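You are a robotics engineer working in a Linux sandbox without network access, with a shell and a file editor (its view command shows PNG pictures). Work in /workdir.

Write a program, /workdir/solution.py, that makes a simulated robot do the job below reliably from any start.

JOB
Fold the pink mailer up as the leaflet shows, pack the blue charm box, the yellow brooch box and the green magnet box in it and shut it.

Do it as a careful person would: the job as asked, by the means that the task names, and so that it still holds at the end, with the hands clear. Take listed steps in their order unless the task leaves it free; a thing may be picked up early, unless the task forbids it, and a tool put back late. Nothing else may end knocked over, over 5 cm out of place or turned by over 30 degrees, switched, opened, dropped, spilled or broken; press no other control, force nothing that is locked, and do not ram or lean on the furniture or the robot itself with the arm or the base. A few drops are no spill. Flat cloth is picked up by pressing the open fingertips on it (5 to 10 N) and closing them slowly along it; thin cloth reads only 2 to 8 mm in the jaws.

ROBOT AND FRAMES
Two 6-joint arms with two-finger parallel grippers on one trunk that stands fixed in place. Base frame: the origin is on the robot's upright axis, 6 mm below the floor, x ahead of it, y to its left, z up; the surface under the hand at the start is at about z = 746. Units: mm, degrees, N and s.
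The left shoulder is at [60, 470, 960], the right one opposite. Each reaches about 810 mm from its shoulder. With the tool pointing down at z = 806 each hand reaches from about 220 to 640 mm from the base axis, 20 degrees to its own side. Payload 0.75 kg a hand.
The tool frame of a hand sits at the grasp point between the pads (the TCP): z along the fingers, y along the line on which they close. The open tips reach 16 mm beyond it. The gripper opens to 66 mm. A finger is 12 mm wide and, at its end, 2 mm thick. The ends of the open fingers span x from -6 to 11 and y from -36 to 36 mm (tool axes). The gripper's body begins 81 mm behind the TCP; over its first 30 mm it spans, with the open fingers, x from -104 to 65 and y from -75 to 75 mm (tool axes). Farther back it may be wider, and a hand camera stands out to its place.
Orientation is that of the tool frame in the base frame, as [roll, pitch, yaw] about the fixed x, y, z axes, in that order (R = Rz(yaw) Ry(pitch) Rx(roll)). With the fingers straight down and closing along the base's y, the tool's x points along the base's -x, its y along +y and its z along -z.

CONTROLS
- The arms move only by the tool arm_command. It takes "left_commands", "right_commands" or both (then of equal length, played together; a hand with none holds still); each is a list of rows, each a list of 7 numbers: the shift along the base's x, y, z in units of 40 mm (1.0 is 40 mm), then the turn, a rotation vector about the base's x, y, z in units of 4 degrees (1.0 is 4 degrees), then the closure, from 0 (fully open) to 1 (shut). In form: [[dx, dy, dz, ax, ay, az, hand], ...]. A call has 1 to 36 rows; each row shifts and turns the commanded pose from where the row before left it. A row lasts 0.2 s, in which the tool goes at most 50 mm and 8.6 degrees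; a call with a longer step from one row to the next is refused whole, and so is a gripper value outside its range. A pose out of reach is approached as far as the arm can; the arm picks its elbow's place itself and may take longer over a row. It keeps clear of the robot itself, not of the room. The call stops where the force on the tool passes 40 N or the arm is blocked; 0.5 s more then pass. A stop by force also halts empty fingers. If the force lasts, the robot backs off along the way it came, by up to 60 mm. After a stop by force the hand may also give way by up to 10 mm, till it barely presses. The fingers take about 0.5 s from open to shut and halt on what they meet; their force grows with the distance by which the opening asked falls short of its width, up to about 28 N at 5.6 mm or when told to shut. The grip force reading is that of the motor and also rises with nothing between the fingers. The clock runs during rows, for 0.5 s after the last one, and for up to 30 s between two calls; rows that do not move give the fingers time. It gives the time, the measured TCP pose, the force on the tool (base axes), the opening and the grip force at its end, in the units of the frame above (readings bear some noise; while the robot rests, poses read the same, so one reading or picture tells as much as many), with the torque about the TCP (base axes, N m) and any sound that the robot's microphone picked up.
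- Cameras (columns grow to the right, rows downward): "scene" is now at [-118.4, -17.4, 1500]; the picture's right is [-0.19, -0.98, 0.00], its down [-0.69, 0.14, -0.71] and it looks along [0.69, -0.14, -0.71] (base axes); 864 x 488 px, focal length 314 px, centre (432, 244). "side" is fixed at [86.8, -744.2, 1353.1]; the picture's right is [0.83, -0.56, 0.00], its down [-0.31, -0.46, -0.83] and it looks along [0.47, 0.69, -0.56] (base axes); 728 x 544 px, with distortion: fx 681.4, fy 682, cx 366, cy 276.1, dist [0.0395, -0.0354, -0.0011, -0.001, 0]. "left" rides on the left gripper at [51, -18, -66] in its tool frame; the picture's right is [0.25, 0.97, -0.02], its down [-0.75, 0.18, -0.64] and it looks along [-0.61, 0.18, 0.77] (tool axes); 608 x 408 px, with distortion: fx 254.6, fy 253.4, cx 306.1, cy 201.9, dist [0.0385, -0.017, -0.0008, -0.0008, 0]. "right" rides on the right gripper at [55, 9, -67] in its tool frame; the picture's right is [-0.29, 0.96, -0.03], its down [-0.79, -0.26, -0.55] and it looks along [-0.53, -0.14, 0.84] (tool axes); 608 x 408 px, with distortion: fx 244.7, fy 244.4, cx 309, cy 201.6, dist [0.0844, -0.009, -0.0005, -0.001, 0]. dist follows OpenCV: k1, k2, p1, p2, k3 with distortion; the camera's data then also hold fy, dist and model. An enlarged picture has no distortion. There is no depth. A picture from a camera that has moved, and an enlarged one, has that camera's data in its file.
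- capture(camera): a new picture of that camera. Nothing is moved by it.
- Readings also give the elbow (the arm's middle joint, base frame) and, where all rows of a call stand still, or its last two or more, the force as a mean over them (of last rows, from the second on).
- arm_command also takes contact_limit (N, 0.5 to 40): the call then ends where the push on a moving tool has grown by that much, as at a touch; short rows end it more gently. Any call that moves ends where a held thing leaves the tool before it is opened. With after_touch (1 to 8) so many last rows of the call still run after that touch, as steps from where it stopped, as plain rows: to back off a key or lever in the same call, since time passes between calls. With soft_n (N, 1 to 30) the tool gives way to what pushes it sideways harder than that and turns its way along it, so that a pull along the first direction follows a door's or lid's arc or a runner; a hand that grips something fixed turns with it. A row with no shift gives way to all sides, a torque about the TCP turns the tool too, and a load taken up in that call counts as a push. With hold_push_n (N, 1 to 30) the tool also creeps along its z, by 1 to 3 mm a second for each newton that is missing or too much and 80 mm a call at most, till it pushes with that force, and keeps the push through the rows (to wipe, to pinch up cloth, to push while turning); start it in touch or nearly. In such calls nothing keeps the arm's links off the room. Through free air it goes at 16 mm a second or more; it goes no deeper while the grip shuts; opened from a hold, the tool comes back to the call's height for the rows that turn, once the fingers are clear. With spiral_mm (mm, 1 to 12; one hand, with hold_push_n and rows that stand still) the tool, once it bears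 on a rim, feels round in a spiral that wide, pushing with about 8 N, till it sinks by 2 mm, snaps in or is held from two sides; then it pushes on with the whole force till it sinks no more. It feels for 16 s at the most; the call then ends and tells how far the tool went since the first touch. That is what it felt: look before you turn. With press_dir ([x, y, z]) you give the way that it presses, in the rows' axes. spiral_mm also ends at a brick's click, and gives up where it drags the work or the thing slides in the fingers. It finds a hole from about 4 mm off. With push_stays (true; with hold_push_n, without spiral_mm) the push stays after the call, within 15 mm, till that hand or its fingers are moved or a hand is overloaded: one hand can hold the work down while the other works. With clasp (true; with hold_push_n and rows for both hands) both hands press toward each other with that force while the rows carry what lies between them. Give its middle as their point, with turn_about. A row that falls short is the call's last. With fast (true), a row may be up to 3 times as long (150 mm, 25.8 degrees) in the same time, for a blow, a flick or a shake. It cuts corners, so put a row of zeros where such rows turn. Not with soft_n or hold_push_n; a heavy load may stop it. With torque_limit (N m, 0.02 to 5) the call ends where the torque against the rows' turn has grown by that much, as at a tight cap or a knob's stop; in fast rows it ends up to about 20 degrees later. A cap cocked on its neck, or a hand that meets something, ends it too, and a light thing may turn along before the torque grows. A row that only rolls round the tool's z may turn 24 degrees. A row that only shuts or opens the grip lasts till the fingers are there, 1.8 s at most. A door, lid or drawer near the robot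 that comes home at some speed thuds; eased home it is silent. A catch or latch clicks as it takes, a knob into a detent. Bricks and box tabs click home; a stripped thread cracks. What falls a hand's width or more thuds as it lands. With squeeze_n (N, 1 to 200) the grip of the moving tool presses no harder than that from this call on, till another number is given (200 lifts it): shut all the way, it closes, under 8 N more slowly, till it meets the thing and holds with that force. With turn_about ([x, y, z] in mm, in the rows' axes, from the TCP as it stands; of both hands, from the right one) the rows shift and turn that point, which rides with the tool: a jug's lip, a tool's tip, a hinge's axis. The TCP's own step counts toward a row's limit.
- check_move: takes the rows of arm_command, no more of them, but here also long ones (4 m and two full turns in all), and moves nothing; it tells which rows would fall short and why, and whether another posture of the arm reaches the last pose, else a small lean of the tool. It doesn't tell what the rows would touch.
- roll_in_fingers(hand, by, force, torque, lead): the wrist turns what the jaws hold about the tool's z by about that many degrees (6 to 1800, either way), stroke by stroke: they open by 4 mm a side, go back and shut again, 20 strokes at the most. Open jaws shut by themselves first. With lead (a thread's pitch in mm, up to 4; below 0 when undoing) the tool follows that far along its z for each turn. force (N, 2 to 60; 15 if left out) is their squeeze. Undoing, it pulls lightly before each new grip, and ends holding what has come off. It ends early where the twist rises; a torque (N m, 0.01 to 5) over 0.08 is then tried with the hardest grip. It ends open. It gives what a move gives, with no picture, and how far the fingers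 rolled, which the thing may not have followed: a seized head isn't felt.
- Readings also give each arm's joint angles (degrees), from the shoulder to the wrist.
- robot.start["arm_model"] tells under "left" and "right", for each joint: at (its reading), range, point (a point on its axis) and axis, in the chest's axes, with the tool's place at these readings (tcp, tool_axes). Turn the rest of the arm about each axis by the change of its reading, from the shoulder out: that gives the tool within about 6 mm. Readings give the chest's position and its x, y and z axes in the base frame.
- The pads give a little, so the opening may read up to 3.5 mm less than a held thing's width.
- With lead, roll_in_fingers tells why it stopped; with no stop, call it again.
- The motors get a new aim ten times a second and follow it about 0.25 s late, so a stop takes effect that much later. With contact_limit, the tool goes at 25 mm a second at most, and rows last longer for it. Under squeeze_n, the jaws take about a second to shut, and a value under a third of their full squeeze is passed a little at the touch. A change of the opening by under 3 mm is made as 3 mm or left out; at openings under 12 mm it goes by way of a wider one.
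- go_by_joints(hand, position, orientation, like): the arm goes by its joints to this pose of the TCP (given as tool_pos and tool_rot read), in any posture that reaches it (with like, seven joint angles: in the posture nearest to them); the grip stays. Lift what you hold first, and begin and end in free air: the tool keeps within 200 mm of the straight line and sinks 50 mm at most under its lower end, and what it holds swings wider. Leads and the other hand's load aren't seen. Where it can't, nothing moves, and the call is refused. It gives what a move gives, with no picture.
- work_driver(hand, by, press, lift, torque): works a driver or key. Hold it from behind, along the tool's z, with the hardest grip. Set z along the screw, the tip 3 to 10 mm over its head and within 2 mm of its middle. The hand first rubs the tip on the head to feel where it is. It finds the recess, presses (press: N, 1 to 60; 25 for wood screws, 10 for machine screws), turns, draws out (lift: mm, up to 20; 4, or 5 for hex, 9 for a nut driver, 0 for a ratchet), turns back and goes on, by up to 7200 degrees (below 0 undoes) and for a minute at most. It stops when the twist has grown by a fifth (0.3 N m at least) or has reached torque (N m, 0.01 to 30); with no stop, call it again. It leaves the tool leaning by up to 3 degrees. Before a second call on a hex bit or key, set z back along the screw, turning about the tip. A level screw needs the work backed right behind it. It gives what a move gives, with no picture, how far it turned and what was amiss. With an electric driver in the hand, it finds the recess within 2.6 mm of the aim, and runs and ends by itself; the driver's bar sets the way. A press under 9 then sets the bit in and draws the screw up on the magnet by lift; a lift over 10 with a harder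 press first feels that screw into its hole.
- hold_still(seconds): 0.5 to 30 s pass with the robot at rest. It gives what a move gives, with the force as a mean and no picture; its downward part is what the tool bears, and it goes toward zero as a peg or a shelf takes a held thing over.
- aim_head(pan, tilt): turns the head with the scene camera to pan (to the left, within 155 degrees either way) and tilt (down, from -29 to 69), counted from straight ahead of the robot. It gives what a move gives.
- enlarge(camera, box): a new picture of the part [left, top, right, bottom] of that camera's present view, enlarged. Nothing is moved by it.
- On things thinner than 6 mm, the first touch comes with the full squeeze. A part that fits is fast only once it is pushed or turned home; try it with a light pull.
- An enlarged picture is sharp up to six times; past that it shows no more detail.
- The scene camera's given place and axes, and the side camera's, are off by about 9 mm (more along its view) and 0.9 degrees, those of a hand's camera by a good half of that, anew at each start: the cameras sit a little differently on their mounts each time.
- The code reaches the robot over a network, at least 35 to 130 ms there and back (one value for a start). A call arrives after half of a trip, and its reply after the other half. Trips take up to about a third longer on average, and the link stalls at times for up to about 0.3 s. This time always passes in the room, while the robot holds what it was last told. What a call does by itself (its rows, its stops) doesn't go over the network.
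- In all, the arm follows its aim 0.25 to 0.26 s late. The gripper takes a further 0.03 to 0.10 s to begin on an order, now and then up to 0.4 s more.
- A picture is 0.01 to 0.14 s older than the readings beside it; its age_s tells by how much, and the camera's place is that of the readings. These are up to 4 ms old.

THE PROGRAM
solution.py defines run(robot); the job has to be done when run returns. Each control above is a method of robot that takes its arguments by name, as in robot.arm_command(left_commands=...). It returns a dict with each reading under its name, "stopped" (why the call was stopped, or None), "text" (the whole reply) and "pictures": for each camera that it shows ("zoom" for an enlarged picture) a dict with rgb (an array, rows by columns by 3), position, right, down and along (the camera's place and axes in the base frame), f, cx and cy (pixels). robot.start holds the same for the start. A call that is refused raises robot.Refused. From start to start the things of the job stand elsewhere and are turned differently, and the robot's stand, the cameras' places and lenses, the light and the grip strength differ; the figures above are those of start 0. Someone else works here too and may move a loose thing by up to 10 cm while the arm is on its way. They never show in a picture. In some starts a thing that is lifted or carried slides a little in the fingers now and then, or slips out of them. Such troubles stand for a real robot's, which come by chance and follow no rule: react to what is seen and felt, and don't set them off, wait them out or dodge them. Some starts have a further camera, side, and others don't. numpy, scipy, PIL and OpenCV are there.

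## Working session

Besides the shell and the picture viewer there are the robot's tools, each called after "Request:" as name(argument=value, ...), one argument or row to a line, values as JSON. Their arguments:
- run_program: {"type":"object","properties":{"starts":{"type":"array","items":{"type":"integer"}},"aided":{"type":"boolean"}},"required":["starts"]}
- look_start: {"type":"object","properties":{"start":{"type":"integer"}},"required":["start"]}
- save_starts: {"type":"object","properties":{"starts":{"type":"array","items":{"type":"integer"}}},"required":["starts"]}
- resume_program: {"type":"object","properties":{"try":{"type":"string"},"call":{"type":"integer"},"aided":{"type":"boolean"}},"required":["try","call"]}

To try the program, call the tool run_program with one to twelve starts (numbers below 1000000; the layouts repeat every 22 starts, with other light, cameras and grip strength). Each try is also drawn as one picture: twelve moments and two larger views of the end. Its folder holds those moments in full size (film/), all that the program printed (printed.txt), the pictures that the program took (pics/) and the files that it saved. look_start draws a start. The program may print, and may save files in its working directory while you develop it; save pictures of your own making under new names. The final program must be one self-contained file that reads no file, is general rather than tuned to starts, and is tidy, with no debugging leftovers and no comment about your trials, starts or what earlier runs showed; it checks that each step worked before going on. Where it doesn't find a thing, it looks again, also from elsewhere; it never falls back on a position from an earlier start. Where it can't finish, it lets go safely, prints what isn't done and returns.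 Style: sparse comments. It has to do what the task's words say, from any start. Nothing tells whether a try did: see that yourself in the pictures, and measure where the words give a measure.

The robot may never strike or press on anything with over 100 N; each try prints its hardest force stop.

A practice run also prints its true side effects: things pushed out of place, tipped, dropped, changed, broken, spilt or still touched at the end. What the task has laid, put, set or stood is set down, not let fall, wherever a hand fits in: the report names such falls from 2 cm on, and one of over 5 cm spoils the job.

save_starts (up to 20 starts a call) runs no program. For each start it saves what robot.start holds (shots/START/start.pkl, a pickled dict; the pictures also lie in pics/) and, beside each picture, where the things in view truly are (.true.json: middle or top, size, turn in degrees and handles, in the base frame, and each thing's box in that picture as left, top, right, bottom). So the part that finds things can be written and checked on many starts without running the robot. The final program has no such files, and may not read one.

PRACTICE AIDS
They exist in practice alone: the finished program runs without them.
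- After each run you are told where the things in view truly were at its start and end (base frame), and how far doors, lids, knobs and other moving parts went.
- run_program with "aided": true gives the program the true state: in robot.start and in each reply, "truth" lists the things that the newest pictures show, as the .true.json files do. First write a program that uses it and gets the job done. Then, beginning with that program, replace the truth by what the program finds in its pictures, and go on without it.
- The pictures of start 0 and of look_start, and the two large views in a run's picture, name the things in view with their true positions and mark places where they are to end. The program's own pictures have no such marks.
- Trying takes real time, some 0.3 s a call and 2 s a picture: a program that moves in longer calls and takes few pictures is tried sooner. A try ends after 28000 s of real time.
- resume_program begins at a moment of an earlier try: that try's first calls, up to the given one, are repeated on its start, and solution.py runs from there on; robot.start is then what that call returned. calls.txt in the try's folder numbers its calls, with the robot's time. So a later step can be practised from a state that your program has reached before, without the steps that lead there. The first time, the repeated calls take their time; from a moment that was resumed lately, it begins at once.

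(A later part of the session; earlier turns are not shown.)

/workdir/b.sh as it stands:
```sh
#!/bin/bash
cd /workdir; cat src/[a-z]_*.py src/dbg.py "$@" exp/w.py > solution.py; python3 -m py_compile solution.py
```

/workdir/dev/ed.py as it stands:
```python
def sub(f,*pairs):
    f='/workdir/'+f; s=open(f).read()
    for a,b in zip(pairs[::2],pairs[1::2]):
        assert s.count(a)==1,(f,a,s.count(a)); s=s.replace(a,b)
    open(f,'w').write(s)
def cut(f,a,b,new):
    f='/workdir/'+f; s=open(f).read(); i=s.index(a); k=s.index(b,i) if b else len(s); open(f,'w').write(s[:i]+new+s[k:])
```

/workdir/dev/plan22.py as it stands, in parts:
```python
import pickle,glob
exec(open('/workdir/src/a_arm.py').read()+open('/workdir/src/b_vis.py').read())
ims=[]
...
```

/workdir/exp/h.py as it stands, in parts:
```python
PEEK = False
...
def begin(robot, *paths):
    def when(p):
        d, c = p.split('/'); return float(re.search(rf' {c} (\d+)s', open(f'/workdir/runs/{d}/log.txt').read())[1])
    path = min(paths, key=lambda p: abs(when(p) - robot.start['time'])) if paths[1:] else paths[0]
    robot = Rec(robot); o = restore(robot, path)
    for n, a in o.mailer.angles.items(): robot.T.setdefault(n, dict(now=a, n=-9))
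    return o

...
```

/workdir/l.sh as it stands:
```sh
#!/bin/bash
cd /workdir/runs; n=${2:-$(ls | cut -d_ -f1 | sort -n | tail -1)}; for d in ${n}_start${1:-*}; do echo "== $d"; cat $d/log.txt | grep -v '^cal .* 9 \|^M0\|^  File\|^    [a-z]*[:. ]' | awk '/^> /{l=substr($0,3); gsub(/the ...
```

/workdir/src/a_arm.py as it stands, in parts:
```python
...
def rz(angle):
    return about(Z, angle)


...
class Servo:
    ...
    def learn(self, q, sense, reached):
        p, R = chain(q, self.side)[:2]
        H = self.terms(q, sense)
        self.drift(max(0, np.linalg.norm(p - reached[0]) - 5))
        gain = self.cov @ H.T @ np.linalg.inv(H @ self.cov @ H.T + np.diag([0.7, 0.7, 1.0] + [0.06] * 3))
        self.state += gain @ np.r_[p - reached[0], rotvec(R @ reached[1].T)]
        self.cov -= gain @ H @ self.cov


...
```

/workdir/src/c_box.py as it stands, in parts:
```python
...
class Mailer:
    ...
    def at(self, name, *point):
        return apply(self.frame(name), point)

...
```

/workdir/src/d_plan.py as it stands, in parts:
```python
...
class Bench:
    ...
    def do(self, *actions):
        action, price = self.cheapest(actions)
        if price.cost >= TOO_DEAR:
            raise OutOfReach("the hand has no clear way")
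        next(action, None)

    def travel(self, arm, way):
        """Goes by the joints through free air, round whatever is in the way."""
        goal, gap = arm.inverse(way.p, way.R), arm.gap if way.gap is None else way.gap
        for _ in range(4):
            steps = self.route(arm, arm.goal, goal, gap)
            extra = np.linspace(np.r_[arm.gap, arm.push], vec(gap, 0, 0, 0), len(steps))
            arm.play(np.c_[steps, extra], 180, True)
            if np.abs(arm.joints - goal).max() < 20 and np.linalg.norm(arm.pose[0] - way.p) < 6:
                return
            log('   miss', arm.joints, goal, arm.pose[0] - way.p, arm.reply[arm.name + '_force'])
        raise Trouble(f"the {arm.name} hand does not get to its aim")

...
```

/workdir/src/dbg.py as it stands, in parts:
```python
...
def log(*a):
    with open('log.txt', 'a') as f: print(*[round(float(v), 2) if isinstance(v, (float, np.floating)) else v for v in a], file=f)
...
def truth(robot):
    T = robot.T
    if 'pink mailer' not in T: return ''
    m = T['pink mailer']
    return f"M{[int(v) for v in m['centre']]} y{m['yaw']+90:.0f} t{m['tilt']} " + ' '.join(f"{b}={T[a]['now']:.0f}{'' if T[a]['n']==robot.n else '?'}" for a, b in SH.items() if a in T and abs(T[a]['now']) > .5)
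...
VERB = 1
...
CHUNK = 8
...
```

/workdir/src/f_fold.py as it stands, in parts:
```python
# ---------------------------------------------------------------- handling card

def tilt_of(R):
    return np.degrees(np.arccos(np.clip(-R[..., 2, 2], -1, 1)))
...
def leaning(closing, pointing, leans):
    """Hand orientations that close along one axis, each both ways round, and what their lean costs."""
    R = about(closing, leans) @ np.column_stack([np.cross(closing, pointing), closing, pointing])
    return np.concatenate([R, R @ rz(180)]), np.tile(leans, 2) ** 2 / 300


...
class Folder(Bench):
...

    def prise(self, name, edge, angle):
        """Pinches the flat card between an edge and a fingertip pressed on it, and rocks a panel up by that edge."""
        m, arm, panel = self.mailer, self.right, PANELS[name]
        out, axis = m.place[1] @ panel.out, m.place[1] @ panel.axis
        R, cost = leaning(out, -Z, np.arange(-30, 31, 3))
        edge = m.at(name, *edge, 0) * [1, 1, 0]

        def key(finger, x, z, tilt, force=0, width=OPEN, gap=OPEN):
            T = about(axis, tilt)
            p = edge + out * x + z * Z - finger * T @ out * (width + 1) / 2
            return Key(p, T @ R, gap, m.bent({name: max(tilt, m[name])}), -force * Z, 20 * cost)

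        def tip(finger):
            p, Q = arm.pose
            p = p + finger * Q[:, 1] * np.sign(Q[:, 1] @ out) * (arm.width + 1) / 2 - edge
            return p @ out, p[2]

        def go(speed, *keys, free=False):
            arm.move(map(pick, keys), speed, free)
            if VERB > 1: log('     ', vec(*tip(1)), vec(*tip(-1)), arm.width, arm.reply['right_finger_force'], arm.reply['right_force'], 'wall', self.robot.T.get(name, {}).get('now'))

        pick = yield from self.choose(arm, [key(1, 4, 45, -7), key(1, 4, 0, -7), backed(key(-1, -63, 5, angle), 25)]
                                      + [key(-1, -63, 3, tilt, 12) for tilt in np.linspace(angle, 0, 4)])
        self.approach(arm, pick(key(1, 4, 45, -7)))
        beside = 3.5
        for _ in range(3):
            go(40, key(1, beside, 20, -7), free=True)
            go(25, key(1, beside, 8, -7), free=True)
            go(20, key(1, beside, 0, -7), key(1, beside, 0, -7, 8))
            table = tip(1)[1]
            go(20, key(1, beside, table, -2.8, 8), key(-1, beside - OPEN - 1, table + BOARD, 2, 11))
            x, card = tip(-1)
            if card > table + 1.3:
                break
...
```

Request:
run_program(
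  starts=[22,26,32,35],
  aided=true,
)

```text
start 22: the program ran to its end; ended at 919 s after 336 calls; force stops 0; side effects: mailer right side is still touched; mailer right roll is still touched; picture: runs/063_start22/film.png
truly, at the start (base frame, mm): pink mailer middle [407.0, -212.0, 747.0], turned -87.0 degrees; blue charm box middle [514.0, 93.0, 759.0], turned -51.0 degrees; pink mailer inside top [411.0, -212.0, 749.0], turned -87.0 degrees; yellow brooch box middle [340.0, 71.0, 759.0], turned -22.0 degrees; green magnet box middle [420.0, 90.0, 759.0], turned 131.0 degrees; white order tray middle [423.0, 79.0, 752.0], turned -85.0 degrees; pink mailer left inner wall middle [397.0, -18.0, 747.0], turned to 0.0 degrees (shut 90.0, open 0.0); pink mailer left wall top middle [398.0, -52.0, 747.0], turned to 0.0 degrees (shut 90.0, open 0.0); pink mailer left outer wall middle [400.0, -87.0, 747.0], turned to -0.0 degrees (shut 90.0, open 0.0); pink mailer front wall middle [320.0, -217.0, 747.0], turned to 0.0 degrees (shut 90.0, open 0.0); pink mailer left front ear middle [314.0, -102.0, 747.0], turned to -0.0 degrees (shut 90.0, open 0.0); apple doll arm middle [542.0, 261.0, 767.0], turned -87.0 degrees; pink mailer left back ear middle [487.0, -92.0, 747.0], turned to 0.0 degrees (shut 90.0, open 0.0); pink mailer right front ear middle [327.0, -332.0, 747.0], turned to -0.0 degrees (shut 90.0, open 0.0); pink mailer back wall middle [495.0, -207.0, 747.0], turned to -0.0 degrees (shut 90.0, open 0.0); pink mailer right outer wall middle [414.0, -337.0, 747.0], turned to -0.0 degrees (shut 90.0, open 0.0)
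truly, at the end (base frame, mm): pink mailer middle [380.0, -156.0, 748.0], turned 124.0 degrees; blue charm box middle [514.0, 94.0, 759.0], turned -51.0 degrees; pink mailer inside top [377.0, -159.0, 749.0], turned 124.0 degrees; yellow brooch box middle [340.0, 73.0, 759.0], turned -23.0 degrees; green magnet box middle [420.0, 91.0, 759.0], turned 130.0 degrees; pink mailer right wall top middle [330.0, -81.0, 811.0], turned to 80.5 degrees (shut 90.0, open 0.0); pink mailer right front ear middle [356.0, -64.0, 777.0], turned to 89.5 degrees (shut 90.0, open 0.0); pink mailer right outer wall middle [328.0, -79.0, 779.0], turned to 89.6 degrees (shut 90.0, open 0.0); pink mailer right inner wall middle [332.0, -85.0, 780.0], turned to 98.8 degrees (shut 90.0, open 0.0); pink mailer right back ear middle [304.0, -99.0, 777.0], turned to 89.5 degrees (shut 90.0, open 0.0); pink mailer front wall middle [427.0, -125.0, 779.0], turned to 90.3 degrees (shut 90.0, open 0.0); pink mailer right lid wing middle [233.0, -129.0, 833.0], turned to 5.7 degrees (shut 90.0, open 0.0); pink mailer back wall middle [334.0, -188.0, 779.0], turned to 90.4 degrees (shut 90.0, open 0.0); pink mailer lid middle [291.0, -216.0, 831.0], turned to -69.1 degrees (shut 90.0, open 0.0); white order tray middle [422.0, 80.0, 752.0], turned -85.0 degrees; pink mailer left wall top middle [431.0, -231.0, 812.0], turned to 80.2 degrees (shut 90.0, open 0.0)
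truly, parts that move: pink mailer left inner wall turns from 90 (shut) to 0 (open) degrees: 0 at the start, 0 to 103.7 on the way, 99.1 at the end; pink mailer left wall top turns from 90 (shut) to 0 (open) degrees: 0 at the start, -0.5 to 97.7 on the way, 80.2 at the end; pink mailer left outer wall turns from 90 (shut) to 0 (open) degrees: -0 at the start, -7.9 to 90.3 on the way, 89.6 at the end; pink mailer front wall turns from 90 (shut) to 0 (open) degrees: 0 at the start, 0 to 146.9 on the way, 90.3 at the end; pink mailer left front ear turns from 90 (shut) to 0 (open) degrees: -0 at the start, -24.6 to 149.5 on the way, 89.5 at the end; pink mailer left back ear turns from 90 (shut) to 0 (open) degrees: 0 at the start, -73.3 to 150.6 on the way, 89.5 at the end; pink mailer right front ear turns from 90 (shut) to 0 (open) degrees: -0 at the start, -24.6 to 151 on the way, 89.5 at the end; pink mailer back wall turns from 90 (shut) to 0 (open) degrees: -0 at the start, -0.3 to 92.3 on the way, 90.4 at the end

start 26: the program ran to its end; ended at 902 s after 309 calls; force stops 0; side effects: none; picture: runs/063_start26/film.png
truly, at the start (base frame, mm): pink mailer middle [352.0, -175.0, 738.0], turned -107.0 degrees; blue charm box middle [356.0, 130.0, 749.0], turned -27.0 degrees; pink mailer inside top [356.0, -176.0, 739.0], turned -107.0 degrees; yellow brooch box middle [432.0, 106.0, 749.0], turned 86.0 degrees; green magnet box middle [269.0, 134.0, 749.0], turned 88.0 degrees; white order tray middle [344.0, 126.0, 742.0], turned -96.0 degrees; pink mailer left inner wall middle [410.0, 11.0, 738.0], turned to 0.0 degrees (shut 90.0, open 0.0); pink mailer back wall middle [436.0, -201.0, 738.0], turned to -0.0 degrees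 (shut 90.0, open 0.0); pink mailer left wall top middle [400.0, -22.0, 738.0], turned to 0.0 degrees (shut 90.0, open 0.0); pink mailer left front ear middle [304.0, -39.0, 738.0], turned to -0.0 degrees (shut 90.0, open 0.0); pink mailer front wall middle [268.0, -148.0, 738.0], turned to 0.0 degrees (shut 90.0, open 0.0); pink mailer left outer wall middle [389.0, -55.0, 738.0], turned to -0.0 degrees (shut 90.0, open 0.0); pink mailer right outer wall middle [314.0, -294.0, 738.0], turned to -0.0 degrees (shut 90.0, open 0.0); pink mailer right back ear middle [400.0, -310.0, 738.0], turned to 0.0 degrees (shut 90.0, open 0.0); pink mailer left back ear middle [469.0, -91.0, 738.0], turned to 0.0 degrees (shut 90.0, open 0.0); pink mailer right front ear middle [235.0, -258.0, 738.0], turned to -0.0 degrees (shut 90.0, open 0.0)
truly, at the end (base frame, mm): pink mailer middle [423.0, -155.0, 738.0], turned 103.0 degrees; blue charm box middle [356.0, 130.0, 749.0], turned -27.0 degrees; pink mailer inside top [419.0, -156.0, 739.0], turned 103.0 degrees; yellow brooch box middle [432.0, 106.0, 749.0], turned 86.0 degrees; green magnet box middle [269.0, 134.0, 749.0], turned 88.0 degrees; pink mailer right outer wall middle [403.0, -64.0, 769.0], turned to 89.6 degrees (shut 90.0, open 0.0); pink mailer right inner wall middle [404.0, -71.0, 771.0], turned to 99.2 degrees (shut 90.0, open 0.0); pink mailer right front ear middle [434.0, -60.0, 768.0], turned to 89.5 degrees (shut 90.0, open 0.0); pink mailer right wall top middle [403.0, -67.0, 801.0], turned to 80.0 degrees (shut 90.0, open 0.0); pink mailer right back ear middle [373.0, -74.0, 768.0], turned to 89.5 degrees (shut 90.0, open 0.0); pink mailer right lid wing middle [304.0, -74.0, 836.0], turned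 to 2.7 degrees (shut 90.0, open 0.0); pink mailer front wall middle [478.0, -143.0, 769.0], turned to 90.5 degrees (shut 90.0, open 0.0); pink mailer back wall middle [368.0, -167.0, 769.0], turned to 90.5 degrees (shut 90.0, open 0.0); pink mailer lid middle [326.0, -177.0, 835.0], turned to -51.6 degrees (shut 90.0, open 0.0); white order tray middle [344.0, 126.0, 742.0], turned -96.0 degrees; pink mailer left inner wall middle [442.0, -240.0, 771.0], turned to 99.6 degrees (shut 90.0, open 0.0)
truly, parts that move: pink mailer left inner wall turns from 90 (shut) to 0 (open) degrees: 0 at the start, 0 to 111.3 on the way, 99.6 at the end; pink mailer back wall turns from 90 (shut) to 0 (open) degrees: -0 at the start, -0 to 92 on the way, 90.5 at the end; pink mailer left wall top turns from 90 (shut) to 0 (open) degrees: 0 at the start, -0.4 to 89.5 on the way, 79.6 at the end; pink mailer left front ear turns from 90 (shut) to 0 (open) degrees: -0 at the start, -35.8 to 149 on the way, 89.5 at the end; pink mailer front wall turns from 90 (shut) to 0 (open) degrees: 0 at the start, 0 to 150.3 on the way, 90.5 at the end; pink mailer left outer wall turns from 90 (shut) to 0 (open) degrees: -0 at the start, -16.2 to 90.3 on the way, 89.6 at the end; pink mailer right outer wall turns from 90 (shut) to 0 (open) degrees: -0 at the start, -0 to 90.4 on the way, 89.6 at the end; pink mailer right back ear turns from 90 (shut) to 0 (open) degrees: 0 at the start, -73.2 to 156.4 on the way, 89.5 at the end

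start 32: the program ran to its end; ended at 996 s after 338 calls; force stops 0; side effects: the hand isn't clear of mailer; picture: runs/063_start32/film.png
truly, at the start (base frame, mm): pink mailer middle [334.0, -254.0, 745.0], turned -146.0 degrees; blue charm box middle [521.0, -2.0, 756.0], turned 43.0 degrees; pink mailer inside top [336.0, -257.0, 746.0], turned -146.0 degrees; yellow brooch box middle [446.0, 15.0, 756.0], turned -136.0 degrees; green magnet box middle [348.0, 4.0, 756.0], turned -22.0 degrees; pink mailer left lid wing middle [519.0, -340.0, 745.0], turned to 0.0 degrees (shut 90.0, open 0.0); pink mailer lid middle [431.0, -398.0, 745.0], turned to -0.0 degrees (shut 90.0, open 0.0); pink mailer back wall middle [383.0, -327.0, 745.0], turned to -0.0 degrees (shut 90.0, open 0.0); pink mailer left back ear middle [478.0, -261.0, 745.0], turned to 0.0 degrees (shut 90.0, open 0.0); white order tray middle [438.0, 14.0, 749.0], turned -98.0 degrees; pink mailer tuck flap middle [478.0, -467.0, 745.0], turned to -0.0 degrees (shut 90.0, open 0.0); pink mailer left front ear middle [381.0, -118.0, 745.0], turned to -0.0 degrees (shut 90.0, open 0.0); pink mailer right lid wing middle [344.0, -457.0, 745.0], turned to 0.0 degrees (shut 90.0, open 0.0); pink mailer left outer wall middle [438.0, -184.0, 745.0], turned to -0.0 degrees (shut 90.0, open 0.0); pink mailer right back ear middle [287.0, -390.0, 745.0], turned to 0.0 degrees (shut 90.0, open 0.0); pink mailer left wall top middle [467.0, -164.0, 745.0], turned to 0.0 degrees (shut 90.0, open 0.0)
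truly, at the end (base frame, mm): pink mailer middle [406.0, -152.0, 745.0], turned 101.0 degrees; blue charm box middle [526.0, 9.0, 756.0], turned 40.0 degrees; pink mailer inside top [402.0, -152.0, 746.0], turned 101.0 degrees; yellow brooch box middle [452.0, 30.0, 756.0], turned -139.0 degrees; green magnet box middle [354.0, 25.0, 756.0], turned -26.0 degrees; pink mailer right back ear middle [358.0, -69.0, 775.0], turned to 89.5 degrees (shut 90.0, open 0.0); pink mailer right outer wall middle [388.0, -60.0, 776.0], turned to 89.6 degrees (shut 90.0, open 0.0); pink mailer right inner wall middle [389.0, -67.0, 778.0], turned to 99.6 degrees (shut 90.0, open 0.0); pink mailer right wall top middle [389.0, -63.0, 808.0], turned to 79.7 degrees (shut 90.0, open 0.0); pink mailer right front ear middle [420.0, -57.0, 775.0], turned to 89.5 degrees (shut 90.0, open 0.0); pink mailer right lid wing middle [286.0, -67.0, 841.0], turned to -2.9 degrees (shut 90.0, open 0.0); pink mailer back wall middle [350.0, -162.0, 776.0], turned to 89.2 degrees (shut 90.0, open 0.0); white order tray middle [444.0, 30.0, 749.0], turned -101.0 degrees; pink mailer front wall middle [461.0, -141.0, 776.0], turned to 90.0 degrees (shut 90.0, open 0.0); pink mailer lid middle [307.0, -171.0, 842.0], turned to -51.0 degrees (shut 90.0, open 0.0); pink mailer left inner wall middle [422.0, -237.0, 778.0], turned to 101.8 degrees (shut 90.0, open 0.0)
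truly, parts that move: pink mailer left lid wing turns from 90 (shut) to 0 (open) degrees: 0 at the start, 0 to 2 on the way, 1.3 at the end; pink mailer lid turns from 90 (shut) to 0 (open) degrees: -0 at the start, -91.9 to 10.5 on the way, -51 at the end; pink mailer back wall turns from 90 (shut) to 0 (open) degrees: -0 at the start, -1.2 to 91.9 on the way, 89.2 at the end; pink mailer left back ear turns from 90 (shut) to 0 (open) degrees: 0 at the start, -59.5 to 153.1 on the way, 89.5 at the end; pink mailer tuck flap turns from 90 (shut) to 0 (open) degrees: -0 at the start, -0 to 0.5 on the way, 0.5 at the end; pink mailer left front ear turns from 90 (shut) to 0 (open) degrees: -0 at the start, -35.4 to 150.1 on the way, 89.5 at the end; pink mailer right lid wing turns from 90 (shut) to 0 (open) degrees: 0 at the start, -6.4 to 41.1 on the way, -2.9 at the end; pink mailer left outer wall turns from 90 (shut) to 0 (open) degrees: -0 at the start, -10.2 to 90.4 on the way, 89.7 at the end

start 35: the program ran to its end; ended at 186 s after 86 calls; force stops 1, the hardest at 40 N; side effects: mailer left front ear is still touched; picture: runs/063_start35/film.png
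truly, at the start (base frame, mm): pink mailer middle [353.0, -433.0, 751.0], turned -53.0 degrees; blue charm box middle [414.0, 86.0, 762.0], turned 133.0 degrees; pink mailer inside top [356.0, -430.0, 752.0], turned -53.0 degrees; yellow brooch box middle [371.0, 16.0, 762.0], turned 30.0 degrees; green magnet box middle [333.0, -46.0, 762.0], turned -44.0 degrees; white order tray middle [360.0, 26.0, 756.0], turned -29.0 degrees; apple doll arm middle [547.0, 88.0, 770.0], turned -104.0 degrees; red hat flower middle [609.0, 21.0, 767.0], turned -104.0 degrees; pink mailer left lid wing middle [429.0, -243.0, 751.0], turned to 0.0 degrees (shut 90.0, open 0.0); pink doll bodice middle [577.0, 159.0, 774.0], turned -104.0 degrees; pink mailer left front ear middle [215.0, -394.0, 751.0], turned to -0.0 degrees (shut 90.0, open 0.0); pink mailer left outer wall middle [278.0, -333.0, 751.0], turned to -0.0 degrees (shut 90.0, open 0.0); pink mailer left back ear middle [353.0, -289.0, 751.0], turned to 0.0 degrees (shut 90.0, open 0.0); yellow doll collar middle [628.0, 82.0, 765.0], turned -104.0 degrees; pink mailer left wall top middle [256.0, -305.0, 751.0], turned to 0.0 degrees (shut 90.0, open 0.0); pink mailer front wall middle [283.0, -486.0, 751.0], turned to 0.0 degrees (shut 90.0, open 0.0)
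truly, at the end (base frame, mm): pink mailer middle [308.0, -526.0, 794.0], turned -67.0 degrees; blue charm box middle [414.0, 86.0, 762.0], turned 133.0 degrees; pink mailer inside top [312.0, -524.0, 795.0], turned -67.0 degrees; yellow brooch box middle [371.0, 16.0, 762.0], turned 30.0 degrees; green magnet box middle [333.0, -46.0, 762.0], turned -44.0 degrees; pink mailer left inner wall middle [232.0, -347.0, 806.0], turned to 0.9 degrees (shut 90.0, open 0.0); pink mailer left wall top middle [245.0, -379.0, 803.0], turned to 1.0 degrees (shut 90.0, open 0.0); pink mailer left back ear middle [341.0, -386.0, 784.0], turned to 0.5 degrees (shut 90.0, open 0.0); white order tray middle [360.0, 26.0, 756.0], turned -29.0 degrees; pink mailer left lid wing middle [425.0, -360.0, 773.0], turned to 0.7 degrees (shut 90.0, open 0.0); pink mailer left outer wall middle [259.0, -411.0, 801.0], turned to 0.6 degrees (shut 90.0, open 0.0); pink mailer left front ear middle [189.0, -453.0, 828.0], turned to 4.4 degrees (shut 90.0, open 0.0); pink mailer front wall middle [233.0, -559.0, 821.0], turned to 19.8 degrees (shut 90.0, open 0.0); pink mailer back wall middle [387.0, -491.0, 778.0], turned to 2.4 degrees (shut 90.0, open 0.0); pink mailer lid middle [466.0, -457.0, 767.0], turned to 2.3 degrees (shut 90.0, open 0.0); pink mailer tuck flap middle [541.0, -424.0, 758.0], turned to 0.8 degrees (shut 90.0, open 0.0)
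truly, parts that move: pink mailer left lid wing turns from 90 (shut) to 0 (open) degrees: 0 at the start, 0 to 0.7 on the way, 0.7 at the end; pink mailer left front ear turns from 90 (shut) to 0 (open) degrees: -0 at the start, -0 to 4.4 on the way, 4.4 at the end; pink mailer left outer wall turns from 90 (shut) to 0 (open) degrees: -0 at the start, -1.5 to 1.5 on the way, 0.6 at the end; pink mailer left back ear turns from 90 (shut) to 0 (open) degrees: 0 at the start, 0 to 0.5 on the way, 0.5 at the end; pink mailer left wall top turns from 90 (shut) to 0 (open) degrees: 0 at the start, -0.2 to 1.6 on the way, 1 at the end; pink mailer front wall turns from 90 (shut) to 0 (open) degrees: 0 at the start, 0 to 41.9 on the way, 19.8 at the end; pink mailer left inner wall turns from 90 (shut) to 0 (open) degrees: 0 at the start, 0 to 1.6 on the way, 0.9 at the end; pink mailer back wall turns from 90 (shut) to 0 (open) degrees: -0 at the start, -0.9 to 2.4 on the way, 2.4 at the end
```

```bash
cd /workdir && ./l.sh | sed -E 's/ [LR][a-z]+=-?[0-4]\b//g'
```

```text
== 063_start22
tint 0.04 0.39
 c31 62s/49 (410,-225) y5
  place front wall 19.17 [ 410.2 -224.7    0. ] 4.67
 c52 106s/83 (411,-225) y5 F=-2
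   hold 0.37 -0.52 [ 4 -5 28] [-1.2 -0.2 -0.5]
prise front wall c57 119s/95 (411,-225) y5 F=-2
prise front wall c70 151s/138 (411,-225) y5 F=15
   travel short 9.84
raise front wall c81 184s/183 (412,-224) y5 F=73
   miss [ -5.7   6.4  91.1  26.9  90.8 -93.8] [ -5.6   7.4  91.3  27.   90.6 -93.7] [-0.8 -1.1  7.4] [-5.7, 1.5, -4.3]
   miss [ -5.7   6.6  91.1  26.9  90.9 -93.8] [ -5.6   7.4  91.3  27.   90.6 -93.7] [-0.7 -1.3  6.4] [-8.0, 0.4, -2.2]
crease front wall c95 224s/239 (411,-224) y5 Lfe=-14 Rfe=-12 [Lfe is -10]
  place back wall -18.13 [ 411.4 -224.     0. ] 4.92
   miss [15.8 44.9 72.2  4.9 51.2  9.1] [16.3 44.  71.2  2.6 53.8 10.7] [  0.7   1.7 -12.2] [-13.8, -3.6, 2.3]
   miss [16.3 44.9 70.8  2.4 53.7 11. ] [16.3 44.  71.2  2.6 53.8 10.7] [-0.2 -0.7 -7.4] [-10.4, -2.6, -1.4]
   miss [16.3 44.9 70.7  2.6 53.9 10.9] [16.3 44.  71.2  2.6 53.8 10.7] [-0.4 -0.2 -6.8] [4.4, 0.5, -2.5]
   miss [16.3 44.9 70.7  2.6 53.9 10.8] [16.3 44.  71.2  2.6 53.8 10.7] [-0.5  0.2 -6.9] [10.7, 3.0, -3.2]
TROUBLE the right hand does not get to its aim
prise lid c104 245s/266 (411,-224) y5 Lfe=-14 Rfe=-12 [Lfe is -10]
  place back wall -18.13 [ 411.4 -224.     0. ] 4.92
prise lid c117 282s/314 (412,-224) y5 Lfe=-14 Rfe=-12 Rw=17 [Lfe is -10]
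fold back wall c130 328s/376 (406,-226) y3 B=83 lid=-43 Lfe=-14 Lbe=-20 Rfe=-12 Rbe=-21 [Lfe is -10] [Lbe is -23]
fold back wall c143 373s/433 (406,-226) y3 lid=-48 tuck=-3 Lfe=-14 Lbe=-38 Rfe=-12 Rbe=-40 [Lfe is -10]
  place right side 1.19 [ 405.7 -226.     0. ] 3.17
prise right inner wall c156 413s/482 (406,-226) y3 lid=-49 tuck=-3 Lfe=-14 Lbe=-38 Rfe=-12 Rbe=-40 Ri=17 [Lfe is -10]
fold right back ear c167 450s/529 (405,-226) y3 lid=-49 tuck=-2 Lfe=-14 Lbe=-38 Rfe=-12 Rbe=30 Ri=17 [Lfe is -10]
fold right back ear c178 489s/580 (405,-226) y3 lid=-49 tuck=-2 Lfe=-14 Lbe=-38 Rfe=-12 Ri=17 [Lfe is -10]
fold right front ear c190 532s/636 (405,-226) y3 lid=-49 tuck=-2 Lfe=-14 Lbe=-38 Ri=17 [Lfe is -10]
raise right outer wall c201 570s/683 (406,-226) y3 lid=-49 tuck=-2 Lfe=-14 Lbe=-38 Ro=50 Ri=15 Rw=5 [Lfe is -10] [Ri is 19]
   ! 207 ['heard: click, click']
roll right inner wall in c211 601s/726 (406,-226) y3 B=87 lid=-49 tuck=-4 Lfe=-14 Lbe=-38 Rt=78 Ri=100 Rw=5 [Lfe is -10]
prise left inner wall c215 612s/739 (403,-223) y3 lid=-53 tuck=2 Lfe=-14 Lbe=-38 Rw=6
  place left side 51.9 [ 405. -160.    0.] -168.0
 c226 643s/775 (405,-161) y-168 lid=-53 tuck=-2 Lfe=-9 Lbe=-38 Rw=6 ERR [-3.   0.2]
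  place left side 21.93 [ 404.7 -160.6    0. ] -167.75
   hold 0.45 0.42 [ 0  0 23] [-1.6  3.  -4.6]
prise left inner wall c231 654s/787 (405,-160) y-168 lid=-53 Lfe=-9 Lbe=-38 Rw=6 ERR [-3.   0.7]
prise left inner wall c244 689s/838 (405,-161) y-168 lid=-53 tuck=-2 Lfe=-9 Lbe=-38 Li=14 Rw=6 ERR [-3.   0.2]
   travel short 15.54
   miss [  5.2   6.9  90.8  27.2  86.2 -83.8] [  3.7   6.   93.2  28.3  85.5 -86.1] [4.1 6.9 3.8] [11.9, 1.8, 3.1]
fold left back ear c257 726s/896 (433,-157) y-156 lid=-66 tuck=-9 Lfe=-9 Lbe=49 Li=14 Lw=-29 ERR [-3.7  1.3] [lid is -72]
fold left back ear c268 762s/945 (435,-158) y-156 lid=-66 tuck=-10 Lfe=-10 Li=14 Lw=-29 [lid is -72] [Rw is 6]
fold left front ear c279 799s/997 (434,-159) y-156 lid=-66 tuck=-9 Li=14 Lw=-29 [lid is -71] [Rw is 6]
raise left outer wall c290 830s/1036 (435,-163) y-156 lid=-66 tuck=-7 Lo=51 Lt=22 Li=-8 Lw=-29 [lid is -71] [Rw is 6]
   ! 294 ['stopped in row 8 (right hand): the held thing left the tool; the commanded pose is now the measured one']
   stop [2.0, -2.4, 0.4] [1.4, 0.6, -0.3]
   ! 297 ['heard: click, click']
roll left inner wall in c301 859s/1070 (435,-160) y-157 lid=-66 tuck=-4 Lo=87 Lt=108 Li=79 Lw=-29 Rw=5 ERR [-2.4  1.4] [Li is 99]
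  place lid's flaps 353.26 [ 380. -170.    0.] -144.0
fold left lid wing c305 870s/1078 (435,-161) y-157 lid=-66 tuck=-3 Lw=-29 Rw=5 ERR [-2.4  1.1] [tuck is 1]
 c316 889s/1096 (381,-170) y-144 lid=-66 tuck=-3 Lw=-29 Rw=6 ERR [-2.7  0.3] [tuck is 1]
  place lid's flaps 323.22 [ 381.  -169.5    0. ] -144.25
   hold -0.83 -0.6 [ 2 -3 23] [-3.3  2.9 -5.6]
fold left lid wing c321 900s/1106 (381,-169) y-144 lid=-66 tuck=-3 Lw=-27 Rw=5 ERR [-2.7  0.5]
TROUBLE the hand has no clear way
fold left lid wing c326 906s/1116 (381,-169) y-144 lid=-67 tuck=-2 Lw=-27 Rw=5
  place lid's flaps 355.25 [ 381.4 -169.3    0. ] -144.5
TROUBLE the hand has no clear way
fold left lid wing c331 912s/1128 (382,-169) y-144 lid=-67 tuck=-3 Lw=-28 Rw=5
  place lid's flaps 510.86 [ 381.9 -169.3    0. ] -144.32
TROUBLE the hand has no clear way
fold left lid wing c336 919s/1140 (382,-169) y-144 lid=-67 tuck=-3 Lw=-28 Rw=5
Traceback (most recent call last):
<run_path>.Trouble: could not fold the left lid wing

== 063_start26
tint 0.04 0.42
 c29 50s/42 (338,-174) y-18
  place front wall 251.82 [ 340. -180.    0.] -20.0
   drag 0.09 [6.2, 9.1, 5.4] [-2.2 -0.1 -0.1] [  -0. -126.    3.]
 c37 75s/72 (338,-180) y-19
  place front wall 202.03 [ 338.  -180.5    0. ] -19.25
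 c58 123s/113 (338,-181) y-19
   hold 0.19 -0.27 [ 2 -3 29] [-0.1 -0.3 -0.6]
prise front wall c63 135s/124 (338,-181) y-19
prise front wall c76 166s/169 (361,-191) y-13 F=14 B=4 lid=3 tuck=2
   plan r 32@114:107 32@114 32@114 29@49:209[9/20 mount(376,-17,122)] 44@24 27@58:99 27@98
   travel short 13.78
raise front wall c87 200s/216 (360,-190) y-13 F=74 B=5 lid=2 tuck=2 [Lt is 1]
crease front wall c99 241s/270 (360,-190) y-13 B=5 lid=2 tuck=3 Lfe=-22 Rfe=-18 [Lfe is -17]
  place back wall -28.67 [ 359.6 -190.3    0. ] -12.58
fold back wall c113 303s/359 (351,-191) y-14 B=79 lid=-39 Lfe=-17 Lbe=-10 Rfe=-20 Rbe=-8 [Lw is 0]
fold back wall c126 356s/424 (351,-192) y-15 lid=-48 Lfe=-17 Lbe=-37 Rfe=-20 Rbe=-40 [Lbe is -41] [Lw is 0]
  place right side -0.94 [ 351.  -191.6    0. ] -14.5
   ! 136 ['stopped in row 3 (right hand): the held thing left the tool; the commanded pose is now the measured one']
   stop [0.9, 0.2, 2.1] [-0.2, -0.2, -1.1]
prise right inner wall c141 397s/474 (351,-191) y-15 lid=-48 Lfe=-19 Lbe=-37 Rfe=-20 Rbe=-40 Ri=17 [Lbe is -41] [Lw is 0]
fold right back ear c152 433s/518 (351,-191) y-15 lid=-48 Lfe=-19 Lbe=-37 Rfe=-19 Rbe=7 Ri=17 [Lbe is -41] [Lw is 0]
   plan r 15@-108 15@-108:172[2/26 fing(401,-334,92)] 15@-120 15@-167 15@146 15@100 16@133 17@162
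fold right back ear c164 475s/572 (351,-191) y-15 lid=-48 tuck=-3 Lfe=-19 Lbe=-37 Rfe=-19 Rbe=93 Ri=16 [Lbe is -41] [Lw is 0]
fold right front ear c176 520s/628 (351,-190) y-15 lid=-48 tuck=-2 Lfe=-20 Lbe=-37 Rbe=93 Ri=16 [Lbe is -41] [Lw is 0]
raise right outer wall c187 557s/676 (351,-191) y-15 lid=-48 tuck=-2 Lfe=-20 Lbe=-37 Rbe=93 Ro=50 Ri=19 [Lbe is -41] [Lw is 0]
   ! 194 ['heard: click, click']
roll right inner wall in c198 589s/719 (351,-191) y-14 lid=-48 tuck=-2 Lfe=-19 Lbe=-37 Rbe=93 Rt=80 Ri=98 [Lbe is -41] [Lw is 0]
prise left inner wall c202 600s/731 (346,-184) y-14 lid=-51 tuck=-2 Lfe=-19 Lbe=-37
  place left side 37.12 [ 405. -160.    0.] -168.0
 c213 630s/764 (405,-158) y-168 lid=-51 tuck=-3 Lfe=-15 Lbe=-36 [tuck is 1] [Lbe is -41] [Lw is 0]
  place left side 32.52 [ 405.1 -158.2    0. ] -167.83
   hold 0.89 0.55 [ 0  0 22] [-3.6  2.7 -4.7]
prise left inner wall c218 641s/775 (405,-158) y-168 lid=-51 tuck=-3 Lfe=-15 Lbe=-35 [tuck is 1]
prise left inner wall c231 675s/821 (405,-159) y-168 lid=-51 tuck=-3 Lfe=-16 Lbe=-35 Li=19 [tuck is 1]
fold left back ear c242 710s/872 (407,-160) y-168 lid=-49 Lfe=-16 Lbe=44 Li=19
fold left back ear c253 746s/921 (409,-160) y-167 lid=-49 Lfe=-15 Li=20
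fold left front ear c264 782s/973 (409,-160) y-167 lid=-49 tuck=2 Li=20
raise left outer wall c275 814s/1021 (408,-158) y-167 lid=-49 tuck=2 Lo=41 Lt=8 Li=15 Rw=5
   ! 281 ['heard: click, click']
roll left inner wall in c285 841s/1052 (407,-157) y-167 lid=-49 Lt=73 Li=17 Rw=5 [Li is 99]
roll left inner wall in c297 872s/1080 (407,-156) y-168 lid=-49 tuck=-3 Lt=73 Li=17 [Li is 100]
roll left inner wall in c309 902s/1110 (408,-155) y-168 lid=-50 tuck=-2 Lt=73 Li=17 ag 0.82 0.96 [Li is 100]
Traceback (most recent call last):
<run_path>.Trouble: could not roll the left inner wall in

== 063_start32
tint 0.02 0.3
 c30 57s/47 (346,-260) y-56
  place front wall 53.82 [ 380. -285.    0.] -20.0
   drag 0.2 [8.7, -0.4, 9.4] [-2.5 -0.7 -0.1] [  0. 126.   3.]
 c38 83s/77 (352,-262) y-35
  place front wall 53.82 [ 380. -285.    0.] -20.0
   drag 0.21 [6.3, -1.3, 8.7] [-2.5  1.5  0.2] [  0. 126.   3.]
 c46 106s/100 (367,-271) y-27
  place front wall 53.82 [ 380. -285.    0.] -20.0
   drag -0.07 [-4.5, -11.4, 21.1] [ 1.8 -0.5  0.1] [  0. 126.   3.]
 c54 128s/122 (379,-282) y-21
  place front wall 24.55 [ 379.4 -281.6    0. ] -21.25
 c76 174s/157 (379,-282) y-21
   hold 0.18 0.3 [  5 -10  25] [-1.   0.5  0.1]
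prise front wall c81 187s/169 (379,-282) y-21
prise front wall c96 234s/232 (395,-289) y-16 F=15 tuck=6
raise front wall c107 267s/275 (399,-288) y-16 F=72 lid=-2 tuck=6 Lfe=-5 [Lfe is 0] [Lbe is 1]
crease front wall c119 310s/328 (398,-288) y-16 lid=-2 tuck=6 Lfe=-23 Rfe=-15 [Lfe is -17]
  place back wall -28.53 [ 398. -288.    0.] -15.83
prise lid c132 348s/376 (399,-288) y-15 lid=-2 tuck=6 Lfe=-22 Rfe=-15 Rw=19 [Lfe is -17]
fold back wall c146 406s/451 (394,-290) y-16 B=85 lid=-45 tuck=5 Lfe=-17 Lbe=-29 Rfe=-15 Rbe=-30 Rw=5
  place right side -1.49 [ 394.1 -289.6    0. ] -15.83
prise right inner wall c159 450s/506 (394,-289) y-16 B=85 lid=-45 tuck=5 Lfe=-17 Lbe=-29 Rfe=-15 Rbe=-30 Ri=15 Rw=5
fold right back ear c170 487s/555 (394,-289) y-16 B=85 lid=-45 tuck=5 Lfe=-17 Lbe=-29 Rfe=-15 Rbe=13 Ri=15 Rw=8
   plan r 15@-100 15@-100:251[2/26 fing(446,-440,102)] 14@-120 15@-172 15@143 15@98 16@131 17@161
fold right back ear c182 530s/611 (394,-289) y-16 B=85 lid=-47 tuck=3 Lfe=-17 Lbe=-29 Rfe=-17 Rbe=94 Ri=15 Rw=8
fold right front ear c194 576s/667 (394,-289) y-16 B=85 lid=-47 Lfe=-17 Lbe=-29 Rfe=93 Rbe=94 Ri=15 Rw=7
raise right outer wall c205 616s/717 (394,-290) y-16 B=85 lid=-47 tuck=-2 Lfe=-17 Lbe=-29 Rfe=93 Rbe=94 Ro=50 Ri=16 Rw=6
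   ! 211 ['heard: click, click']
roll right inner wall in c215 648s/763 (394,-289) y-16 B=87 lid=-49 tuck=5 Lfe=-17 Lbe=-29 Rfe=93 Rbe=99 Rt=101 Ri=86 Rw=8
prise left inner wall c219 660s/778 (393,-286) y-15 lid=-50 tuck=-4 Lfe=-16 Lbe=-29 [tuck is 0]
  place left side 23.16 [ 395. -175.    0.] -168.0
 c230 690s/814 (396,-176) y-168 lid=-51 tuck=-4 Lfe=-15 Lbe=-29 [tuck is 0] [Lw is 1]
  place left side 20.64 [ 396.  -175.5    0. ] -168.0
   hold 0.96 0.62 [ 2 -4 23] [-2.5  2.5 -3.8]
prise left inner wall c235 702s/825 (396,-175) y-168 lid=-51 tuck=-3 Lfe=-15 Lbe=-29
fold left back ear c246 736s/876 (400,-176) y-167 lid=-49 tuck=5 Lfe=-14 Lbe=44 Li=5 Lw=6 Rw=8 [tuck is 0]
prise left inner wall c259 774s/924 (400,-177) y-167 lid=-49 tuck=5 Lfe=-14 Lbe=44 Li=17 Rw=8 ag 0.82 0.96 [tuck is 0]
fold left back ear c270 811s/972 (401,-177) y-167 lid=-49 tuck=5 Lfe=-14 Li=17 Rw=8 ag 0.82 0.96
fold left front ear c281 848s/1023 (401,-177) y-166 lid=-48 tuck=4 Li=17 Rw=9 [Rw is 6]
raise left outer wall c292 881s/1064 (401,-177) y-166 lid=-48 tuck=4 Lo=43 Lt=-17 Li=37 Rw=11 [Rw is 6]
   ! 296 ['stopped in row 8 (right hand): the held thing left the tool; the commanded pose is now the measured one']
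   stop [-4.4, 6.0, 1.0] [2.7, 1.1, 0.9]
   ! 299 ['heard: click, click']
roll left inner wall in c303 911s/1098 (399,-176) y-166 lid=-48 Lfe=72 Lo=94 Lt=80 Li=6 Rw=9 [Li is 100]
   ! 308 ['stopped in row 16 (right hand): the arm was blocked; the commanded pose is now the measured one']
   stop [-2.8, 6.1, 2.7] [8.2, 4.0, 3.8]
TROUBLE the right arm was stopped in row 16 (right hand): the arm was blocked; the commanded pose is now the measured one
fold left front ear c314 938s/1130 (408,-162) y-172 lid=-49 tuck=-5 Lfe=74 Lbe=83 Lo=93 Lt=42 Li=29 ag 0.72 0.86 ERR [-8.9 -0.6] [Li is 100]
  place left side 60.92 [ 408.4 -162.5    0. ] -171.68
   ! 319 ['stopped in row 16 (right hand): the arm was blocked; the commanded pose is now the measured one']
   stop [2.3, -1.8, 0.5] [4.1, 0.5, 2.5]
TROUBLE the right arm was stopped in row 16 (right hand): the arm was blocked; the commanded pose is now the measured one
fold left back ear c327 965s/1167 (399,-163) y-166 lid=-51 tuck=-4 Lfe=74 Lbe=86 Lo=93 Lt=49 Li=29 ERR [-4.7 -0.5] [Li is 102]
  place left side 43.0 [ 398.6 -163.4    0. ] -165.93
   ! 332 ['stopped in row 15 (right hand): the arm was blocked; the commanded pose is now the measured one']
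   stop [-0.9, 4.6, 3.9] [-0.6, -1.0, 0.9]
TROUBLE the right arm was stopped in row 15 (right hand): the arm was blocked; the commanded pose is now the measured one
fold left front ear c338 995s/1197 (416,-157) y-168 lid=-51 tuck=-2 Lfe=73 Lbe=84 Lt=61 Li=41 [Li is 102]
Traceback (most recent call last):
<run_path>.Trouble: could not fold the left back ear

== 063_start35
tint 0 0.31
 c29 51s/43 (362,-438) y37 
  place front wall 25.6 [ 390. -360.    0.] 22.0
   drag 0.73 [13.8, 0.7, 8.4] [-4.4 -0.1  0.4] [   0. -126.    3.]
 c37 74s/68 (381,-369) y25 ERR [ 2.1 -1.2]
  place front wall -8.74 [ 380.9 -369.2    0. ] 25.25
 c58 113s/98 (381,-369) y25
   ! 61 ['stopped in row 13 (left hand): the force on the tool passed its limit at 40 N (the readings are from after the stop); the comman
   stop [-3.4, 8.9, 3.5] [-0.8, 0.4, -0.5]
TROUBLE the left arm was stopped in row 13 (left hand): the force on the tool passed its limit at 40 N (the readings are from after the stop); the commanded pose is now t
prise front wall c66 131s/117 (380,-368) y25
  place front wall -7.99 [ 380.2 -368.2    0. ] 25.07
prise front wall c79 167s/165 (-3,-254) y52 F=16 ag 1.00 0.75 ERR [-461.5  195.8] [lid is -36] [Rfe is -14] [Ro is -8]
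TROUBLE the hand has no clear way
   ! 83 ["right hand out of reach, approached as far as the arm can: row 22 (row 22: the arm would meet the robot's body; short by 6.0 mm 
   miss [-96.6 -52.1 137.7  -9.  124.3 161.3] [-98.3 -54.1 139.8 -10.2 124.8 170.3] [  2.5 -11.2   5.8] [0.8, -6.0, 3.0]
   ! 84 ["right hand out of reach, approached as far as the arm can: row 1 (row 1: the arm would meet the robot's body; short by 10.0 mm a
   miss [-96.7 -52.1 137.7  -9.  124.3 161.3] [-98.3 -54.1 139.8 -10.2 124.8 170.3] [  2.5 -11.    5.7] [0.2, -6.8, 3.8]
   ! 85 ["right hand out of reach, approached as far as the arm can: row 1 (row 1: the arm would meet the robot's body; short by 10.0 mm a
   miss [-96.7 -52.1 137.7  -9.  124.3 161.3] [-98.3 -54.1 139.8 -10.2 124.8 170.3] [  2.5 -11.    5.7] [1.9, -6.9, 4.3]
   ! 86 ["right hand out of reach, approached as far as the arm can: row 1 (row 1: the arm would meet the robot's body; short by 9.0 mm an
   miss [-96.7 -52.1 137.7  -9.  124.3 161.3] [-98.3 -54.1 139.8 -10.2 124.8 170.3] [  2.5 -11.    5.7] [-0.3, -6.6, 4.0]
serve
<run_path>.Trouble: the right hand does not get to its aim
During handling of the above exception, another exception occurred:
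Traceback (most recent call last):
TypeError: cannot unpack non-iterable NoneType object
```

```bash
cd /workdir && python3 - <<'E'
exec(open('dev/ed.py').read())
sub('src/f_fold.py',"""        R, cost = leaning(out, -Z, np.arange(-30, 31, 3))
        edge = m.at(name, *edge, 0) * [1, 1, 0]
""","""        askew = rz(SKEW) @ out  # so that the fingertip cannot wedge in a crease
        R, cost = leaning(askew, -Z, np.arange(-30, 31, 3))
        edge = m.at(name, *edge, 0) * [1, 1, 0] + 1.4 * out
""",
"p = edge + out * x + z * Z - finger * T @ out * (width + 1) / 2","p = edge + askew * x + z * Z - finger * T @ askew * (width + 1) / 2",
"return p @ out, p[2]","return p @ askew, p[2]",
"def prise(self, name, edge, angle):","def prise(self, name, edge, angle, beside=3.5):","        beside = 3.5\n","",
"# ---------------------------------------------------------------- handling card\n","# ---------------------------------------------------------------- handling card\nSKEW = 15\n")
sub('src/d_plan.py',"way.p) < 6:","way.p) < 14:")
sub('src/a_arm.py',"np.linalg.norm(p - reached[0]) - 5))","np.linalg.norm(p - reached[0]) - 9))")
E
cat > exp/e1.py <<'E'
def run(robot):
    global CHUNK, VERB, PEEK; VERB = 2; CHUNK = 99
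    j = begin(robot, '056_start22/c55')
    for beside, a in ((7, 11), (5, 11), (3.5, 11), (2, 11), (2.5, 40)):
        log('TRY', beside, truth(j.robot))
        j.do(j.prise('front wall', (-119.5, -30), a, beside))
    log(truth(j.robot))
E
./b.sh exp/h.py exp/e1.py
```

```text
(no output)
```

Request:
resume_program(
  try="056_start22",
  call=55,
  aided=true,
)

```text
start 22: the program ran to its end; ended at 242 s after 50 calls; force stops 0; side effects: mailer left inner is still touched; picture: runs/064_start22/film.png
truly, at the start (base frame, mm): pink mailer middle [407.0, -212.0, 747.0], turned -87.0 degrees; blue charm box middle [514.0, 93.0, 759.0], turned -51.0 degrees; pink mailer inside top [411.0, -212.0, 749.0], turned -87.0 degrees; yellow brooch box middle [340.0, 71.0, 759.0], turned -22.0 degrees; green magnet box middle [420.0, 90.0, 759.0], turned 131.0 degrees; white order tray middle [423.0, 79.0, 752.0], turned -85.0 degrees; pink mailer left inner wall middle [397.0, -18.0, 747.0], turned to 0.0 degrees (shut 90.0, open 0.0); pink mailer left wall top middle [398.0, -52.0, 747.0], turned to 0.0 degrees (shut 90.0, open 0.0); pink mailer left outer wall middle [400.0, -87.0, 747.0], turned to -0.0 degrees (shut 90.0, open 0.0); pink mailer front wall middle [320.0, -217.0, 747.0], turned to 0.0 degrees (shut 90.0, open 0.0); pink mailer left front ear middle [314.0, -102.0, 747.0], turned to -0.0 degrees (shut 90.0, open 0.0); apple doll arm middle [542.0, 261.0, 767.0], turned -87.0 degrees; pink mailer left back ear middle [487.0, -92.0, 747.0], turned to 0.0 degrees (shut 90.0, open 0.0); pink mailer right front ear middle [327.0, -332.0, 747.0], turned to -0.0 degrees (shut 90.0, open 0.0); pink mailer back wall middle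 [495.0, -207.0, 747.0], turned to -0.0 degrees (shut 90.0, open 0.0); pink mailer right outer wall middle [414.0, -337.0, 747.0], turned to -0.0 degrees (shut 90.0, open 0.0)
truly, at the end (base frame, mm): pink mailer middle [408.0, -212.0, 747.0], turned -87.0 degrees; blue charm box middle [514.0, 93.0, 759.0], turned -51.0 degrees; pink mailer inside top [412.0, -211.0, 749.0], turned -87.0 degrees; yellow brooch box middle [340.0, 71.0, 759.0], turned -22.0 degrees; green magnet box middle [420.0, 90.0, 759.0], turned 131.0 degrees; pink mailer left inner wall middle [396.0, -18.0, 747.0], turned to 0.5 degrees (shut 90.0, open 0.0); pink mailer left wall top middle [398.0, -52.0, 747.0], turned to -0.4 degrees (shut 90.0, open 0.0); pink mailer front wall middle [320.0, -217.0, 747.0], turned to 0.0 degrees (shut 90.0, open 0.0); pink mailer left outer wall middle [401.0, -87.0, 747.0], turned to -0.0 degrees (shut 90.0, open 0.0); white order tray middle [423.0, 79.0, 752.0], turned -85.0 degrees; pink mailer right front ear middle [328.0, -331.0, 747.0], turned to 0.0 degrees (shut 90.0, open 0.0); pink mailer left front ear middle [315.0, -102.0, 747.0], turned to 0.0 degrees (shut 90.0, open 0.0); pink mailer left back ear middle [488.0, -92.0, 747.0], turned to 0.0 degrees (shut 90.0, open 0.0); pink mailer right outer wall middle [415.0, -336.0, 747.0], turned to 0.0 degrees (shut 90.0, open 0.0); pink mailer right wall top middle [417.0, -371.0, 747.0], turned to -0.0 degrees (shut 90.0, open 0.0); pink mailer back wall middle [496.0, -206.0, 747.0], turned to -0.0 degrees (shut 90.0, open 0.0)
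truly, parts that move: pink mailer left inner wall turns from 90 (shut) to 0 (open) degrees: 0 at the start, 0 to 0.5 on the way, 0.5 at the end; pink mailer left wall top turns from 90 (shut) to 0 (open) degrees: 0 at the start, -0.4 to 0 on the way, -0.4 at the end; pink mailer left outer wall turns from 90 (shut) to 0 (open) degrees: -0 at the start, -0 to -0 on the way, -0 at the end; pink mailer front wall turns from 90 (shut) to 0 (open) degrees: 0 at the start, 0 to 3.3 on the way, 0 at the end; pink mailer left front ear turns from 90 (shut) to 0 (open) degrees: -0 at the start, -0 to -0 on the way, 0 at the end; pink mailer left back ear turns from 90 (shut) to 0 (open) degrees: 0 at the start, 0 to 0 on the way, 0 at the end; pink mailer right front ear turns from 90 (shut) to 0 (open) degrees: -0 at the start, -0 to -0 on the way, 0 at the end; pink mailer back wall turns from 90 (shut) to 0 (open) degrees: -0 at the start, -0 to -0 on the way, -0 at the end
```

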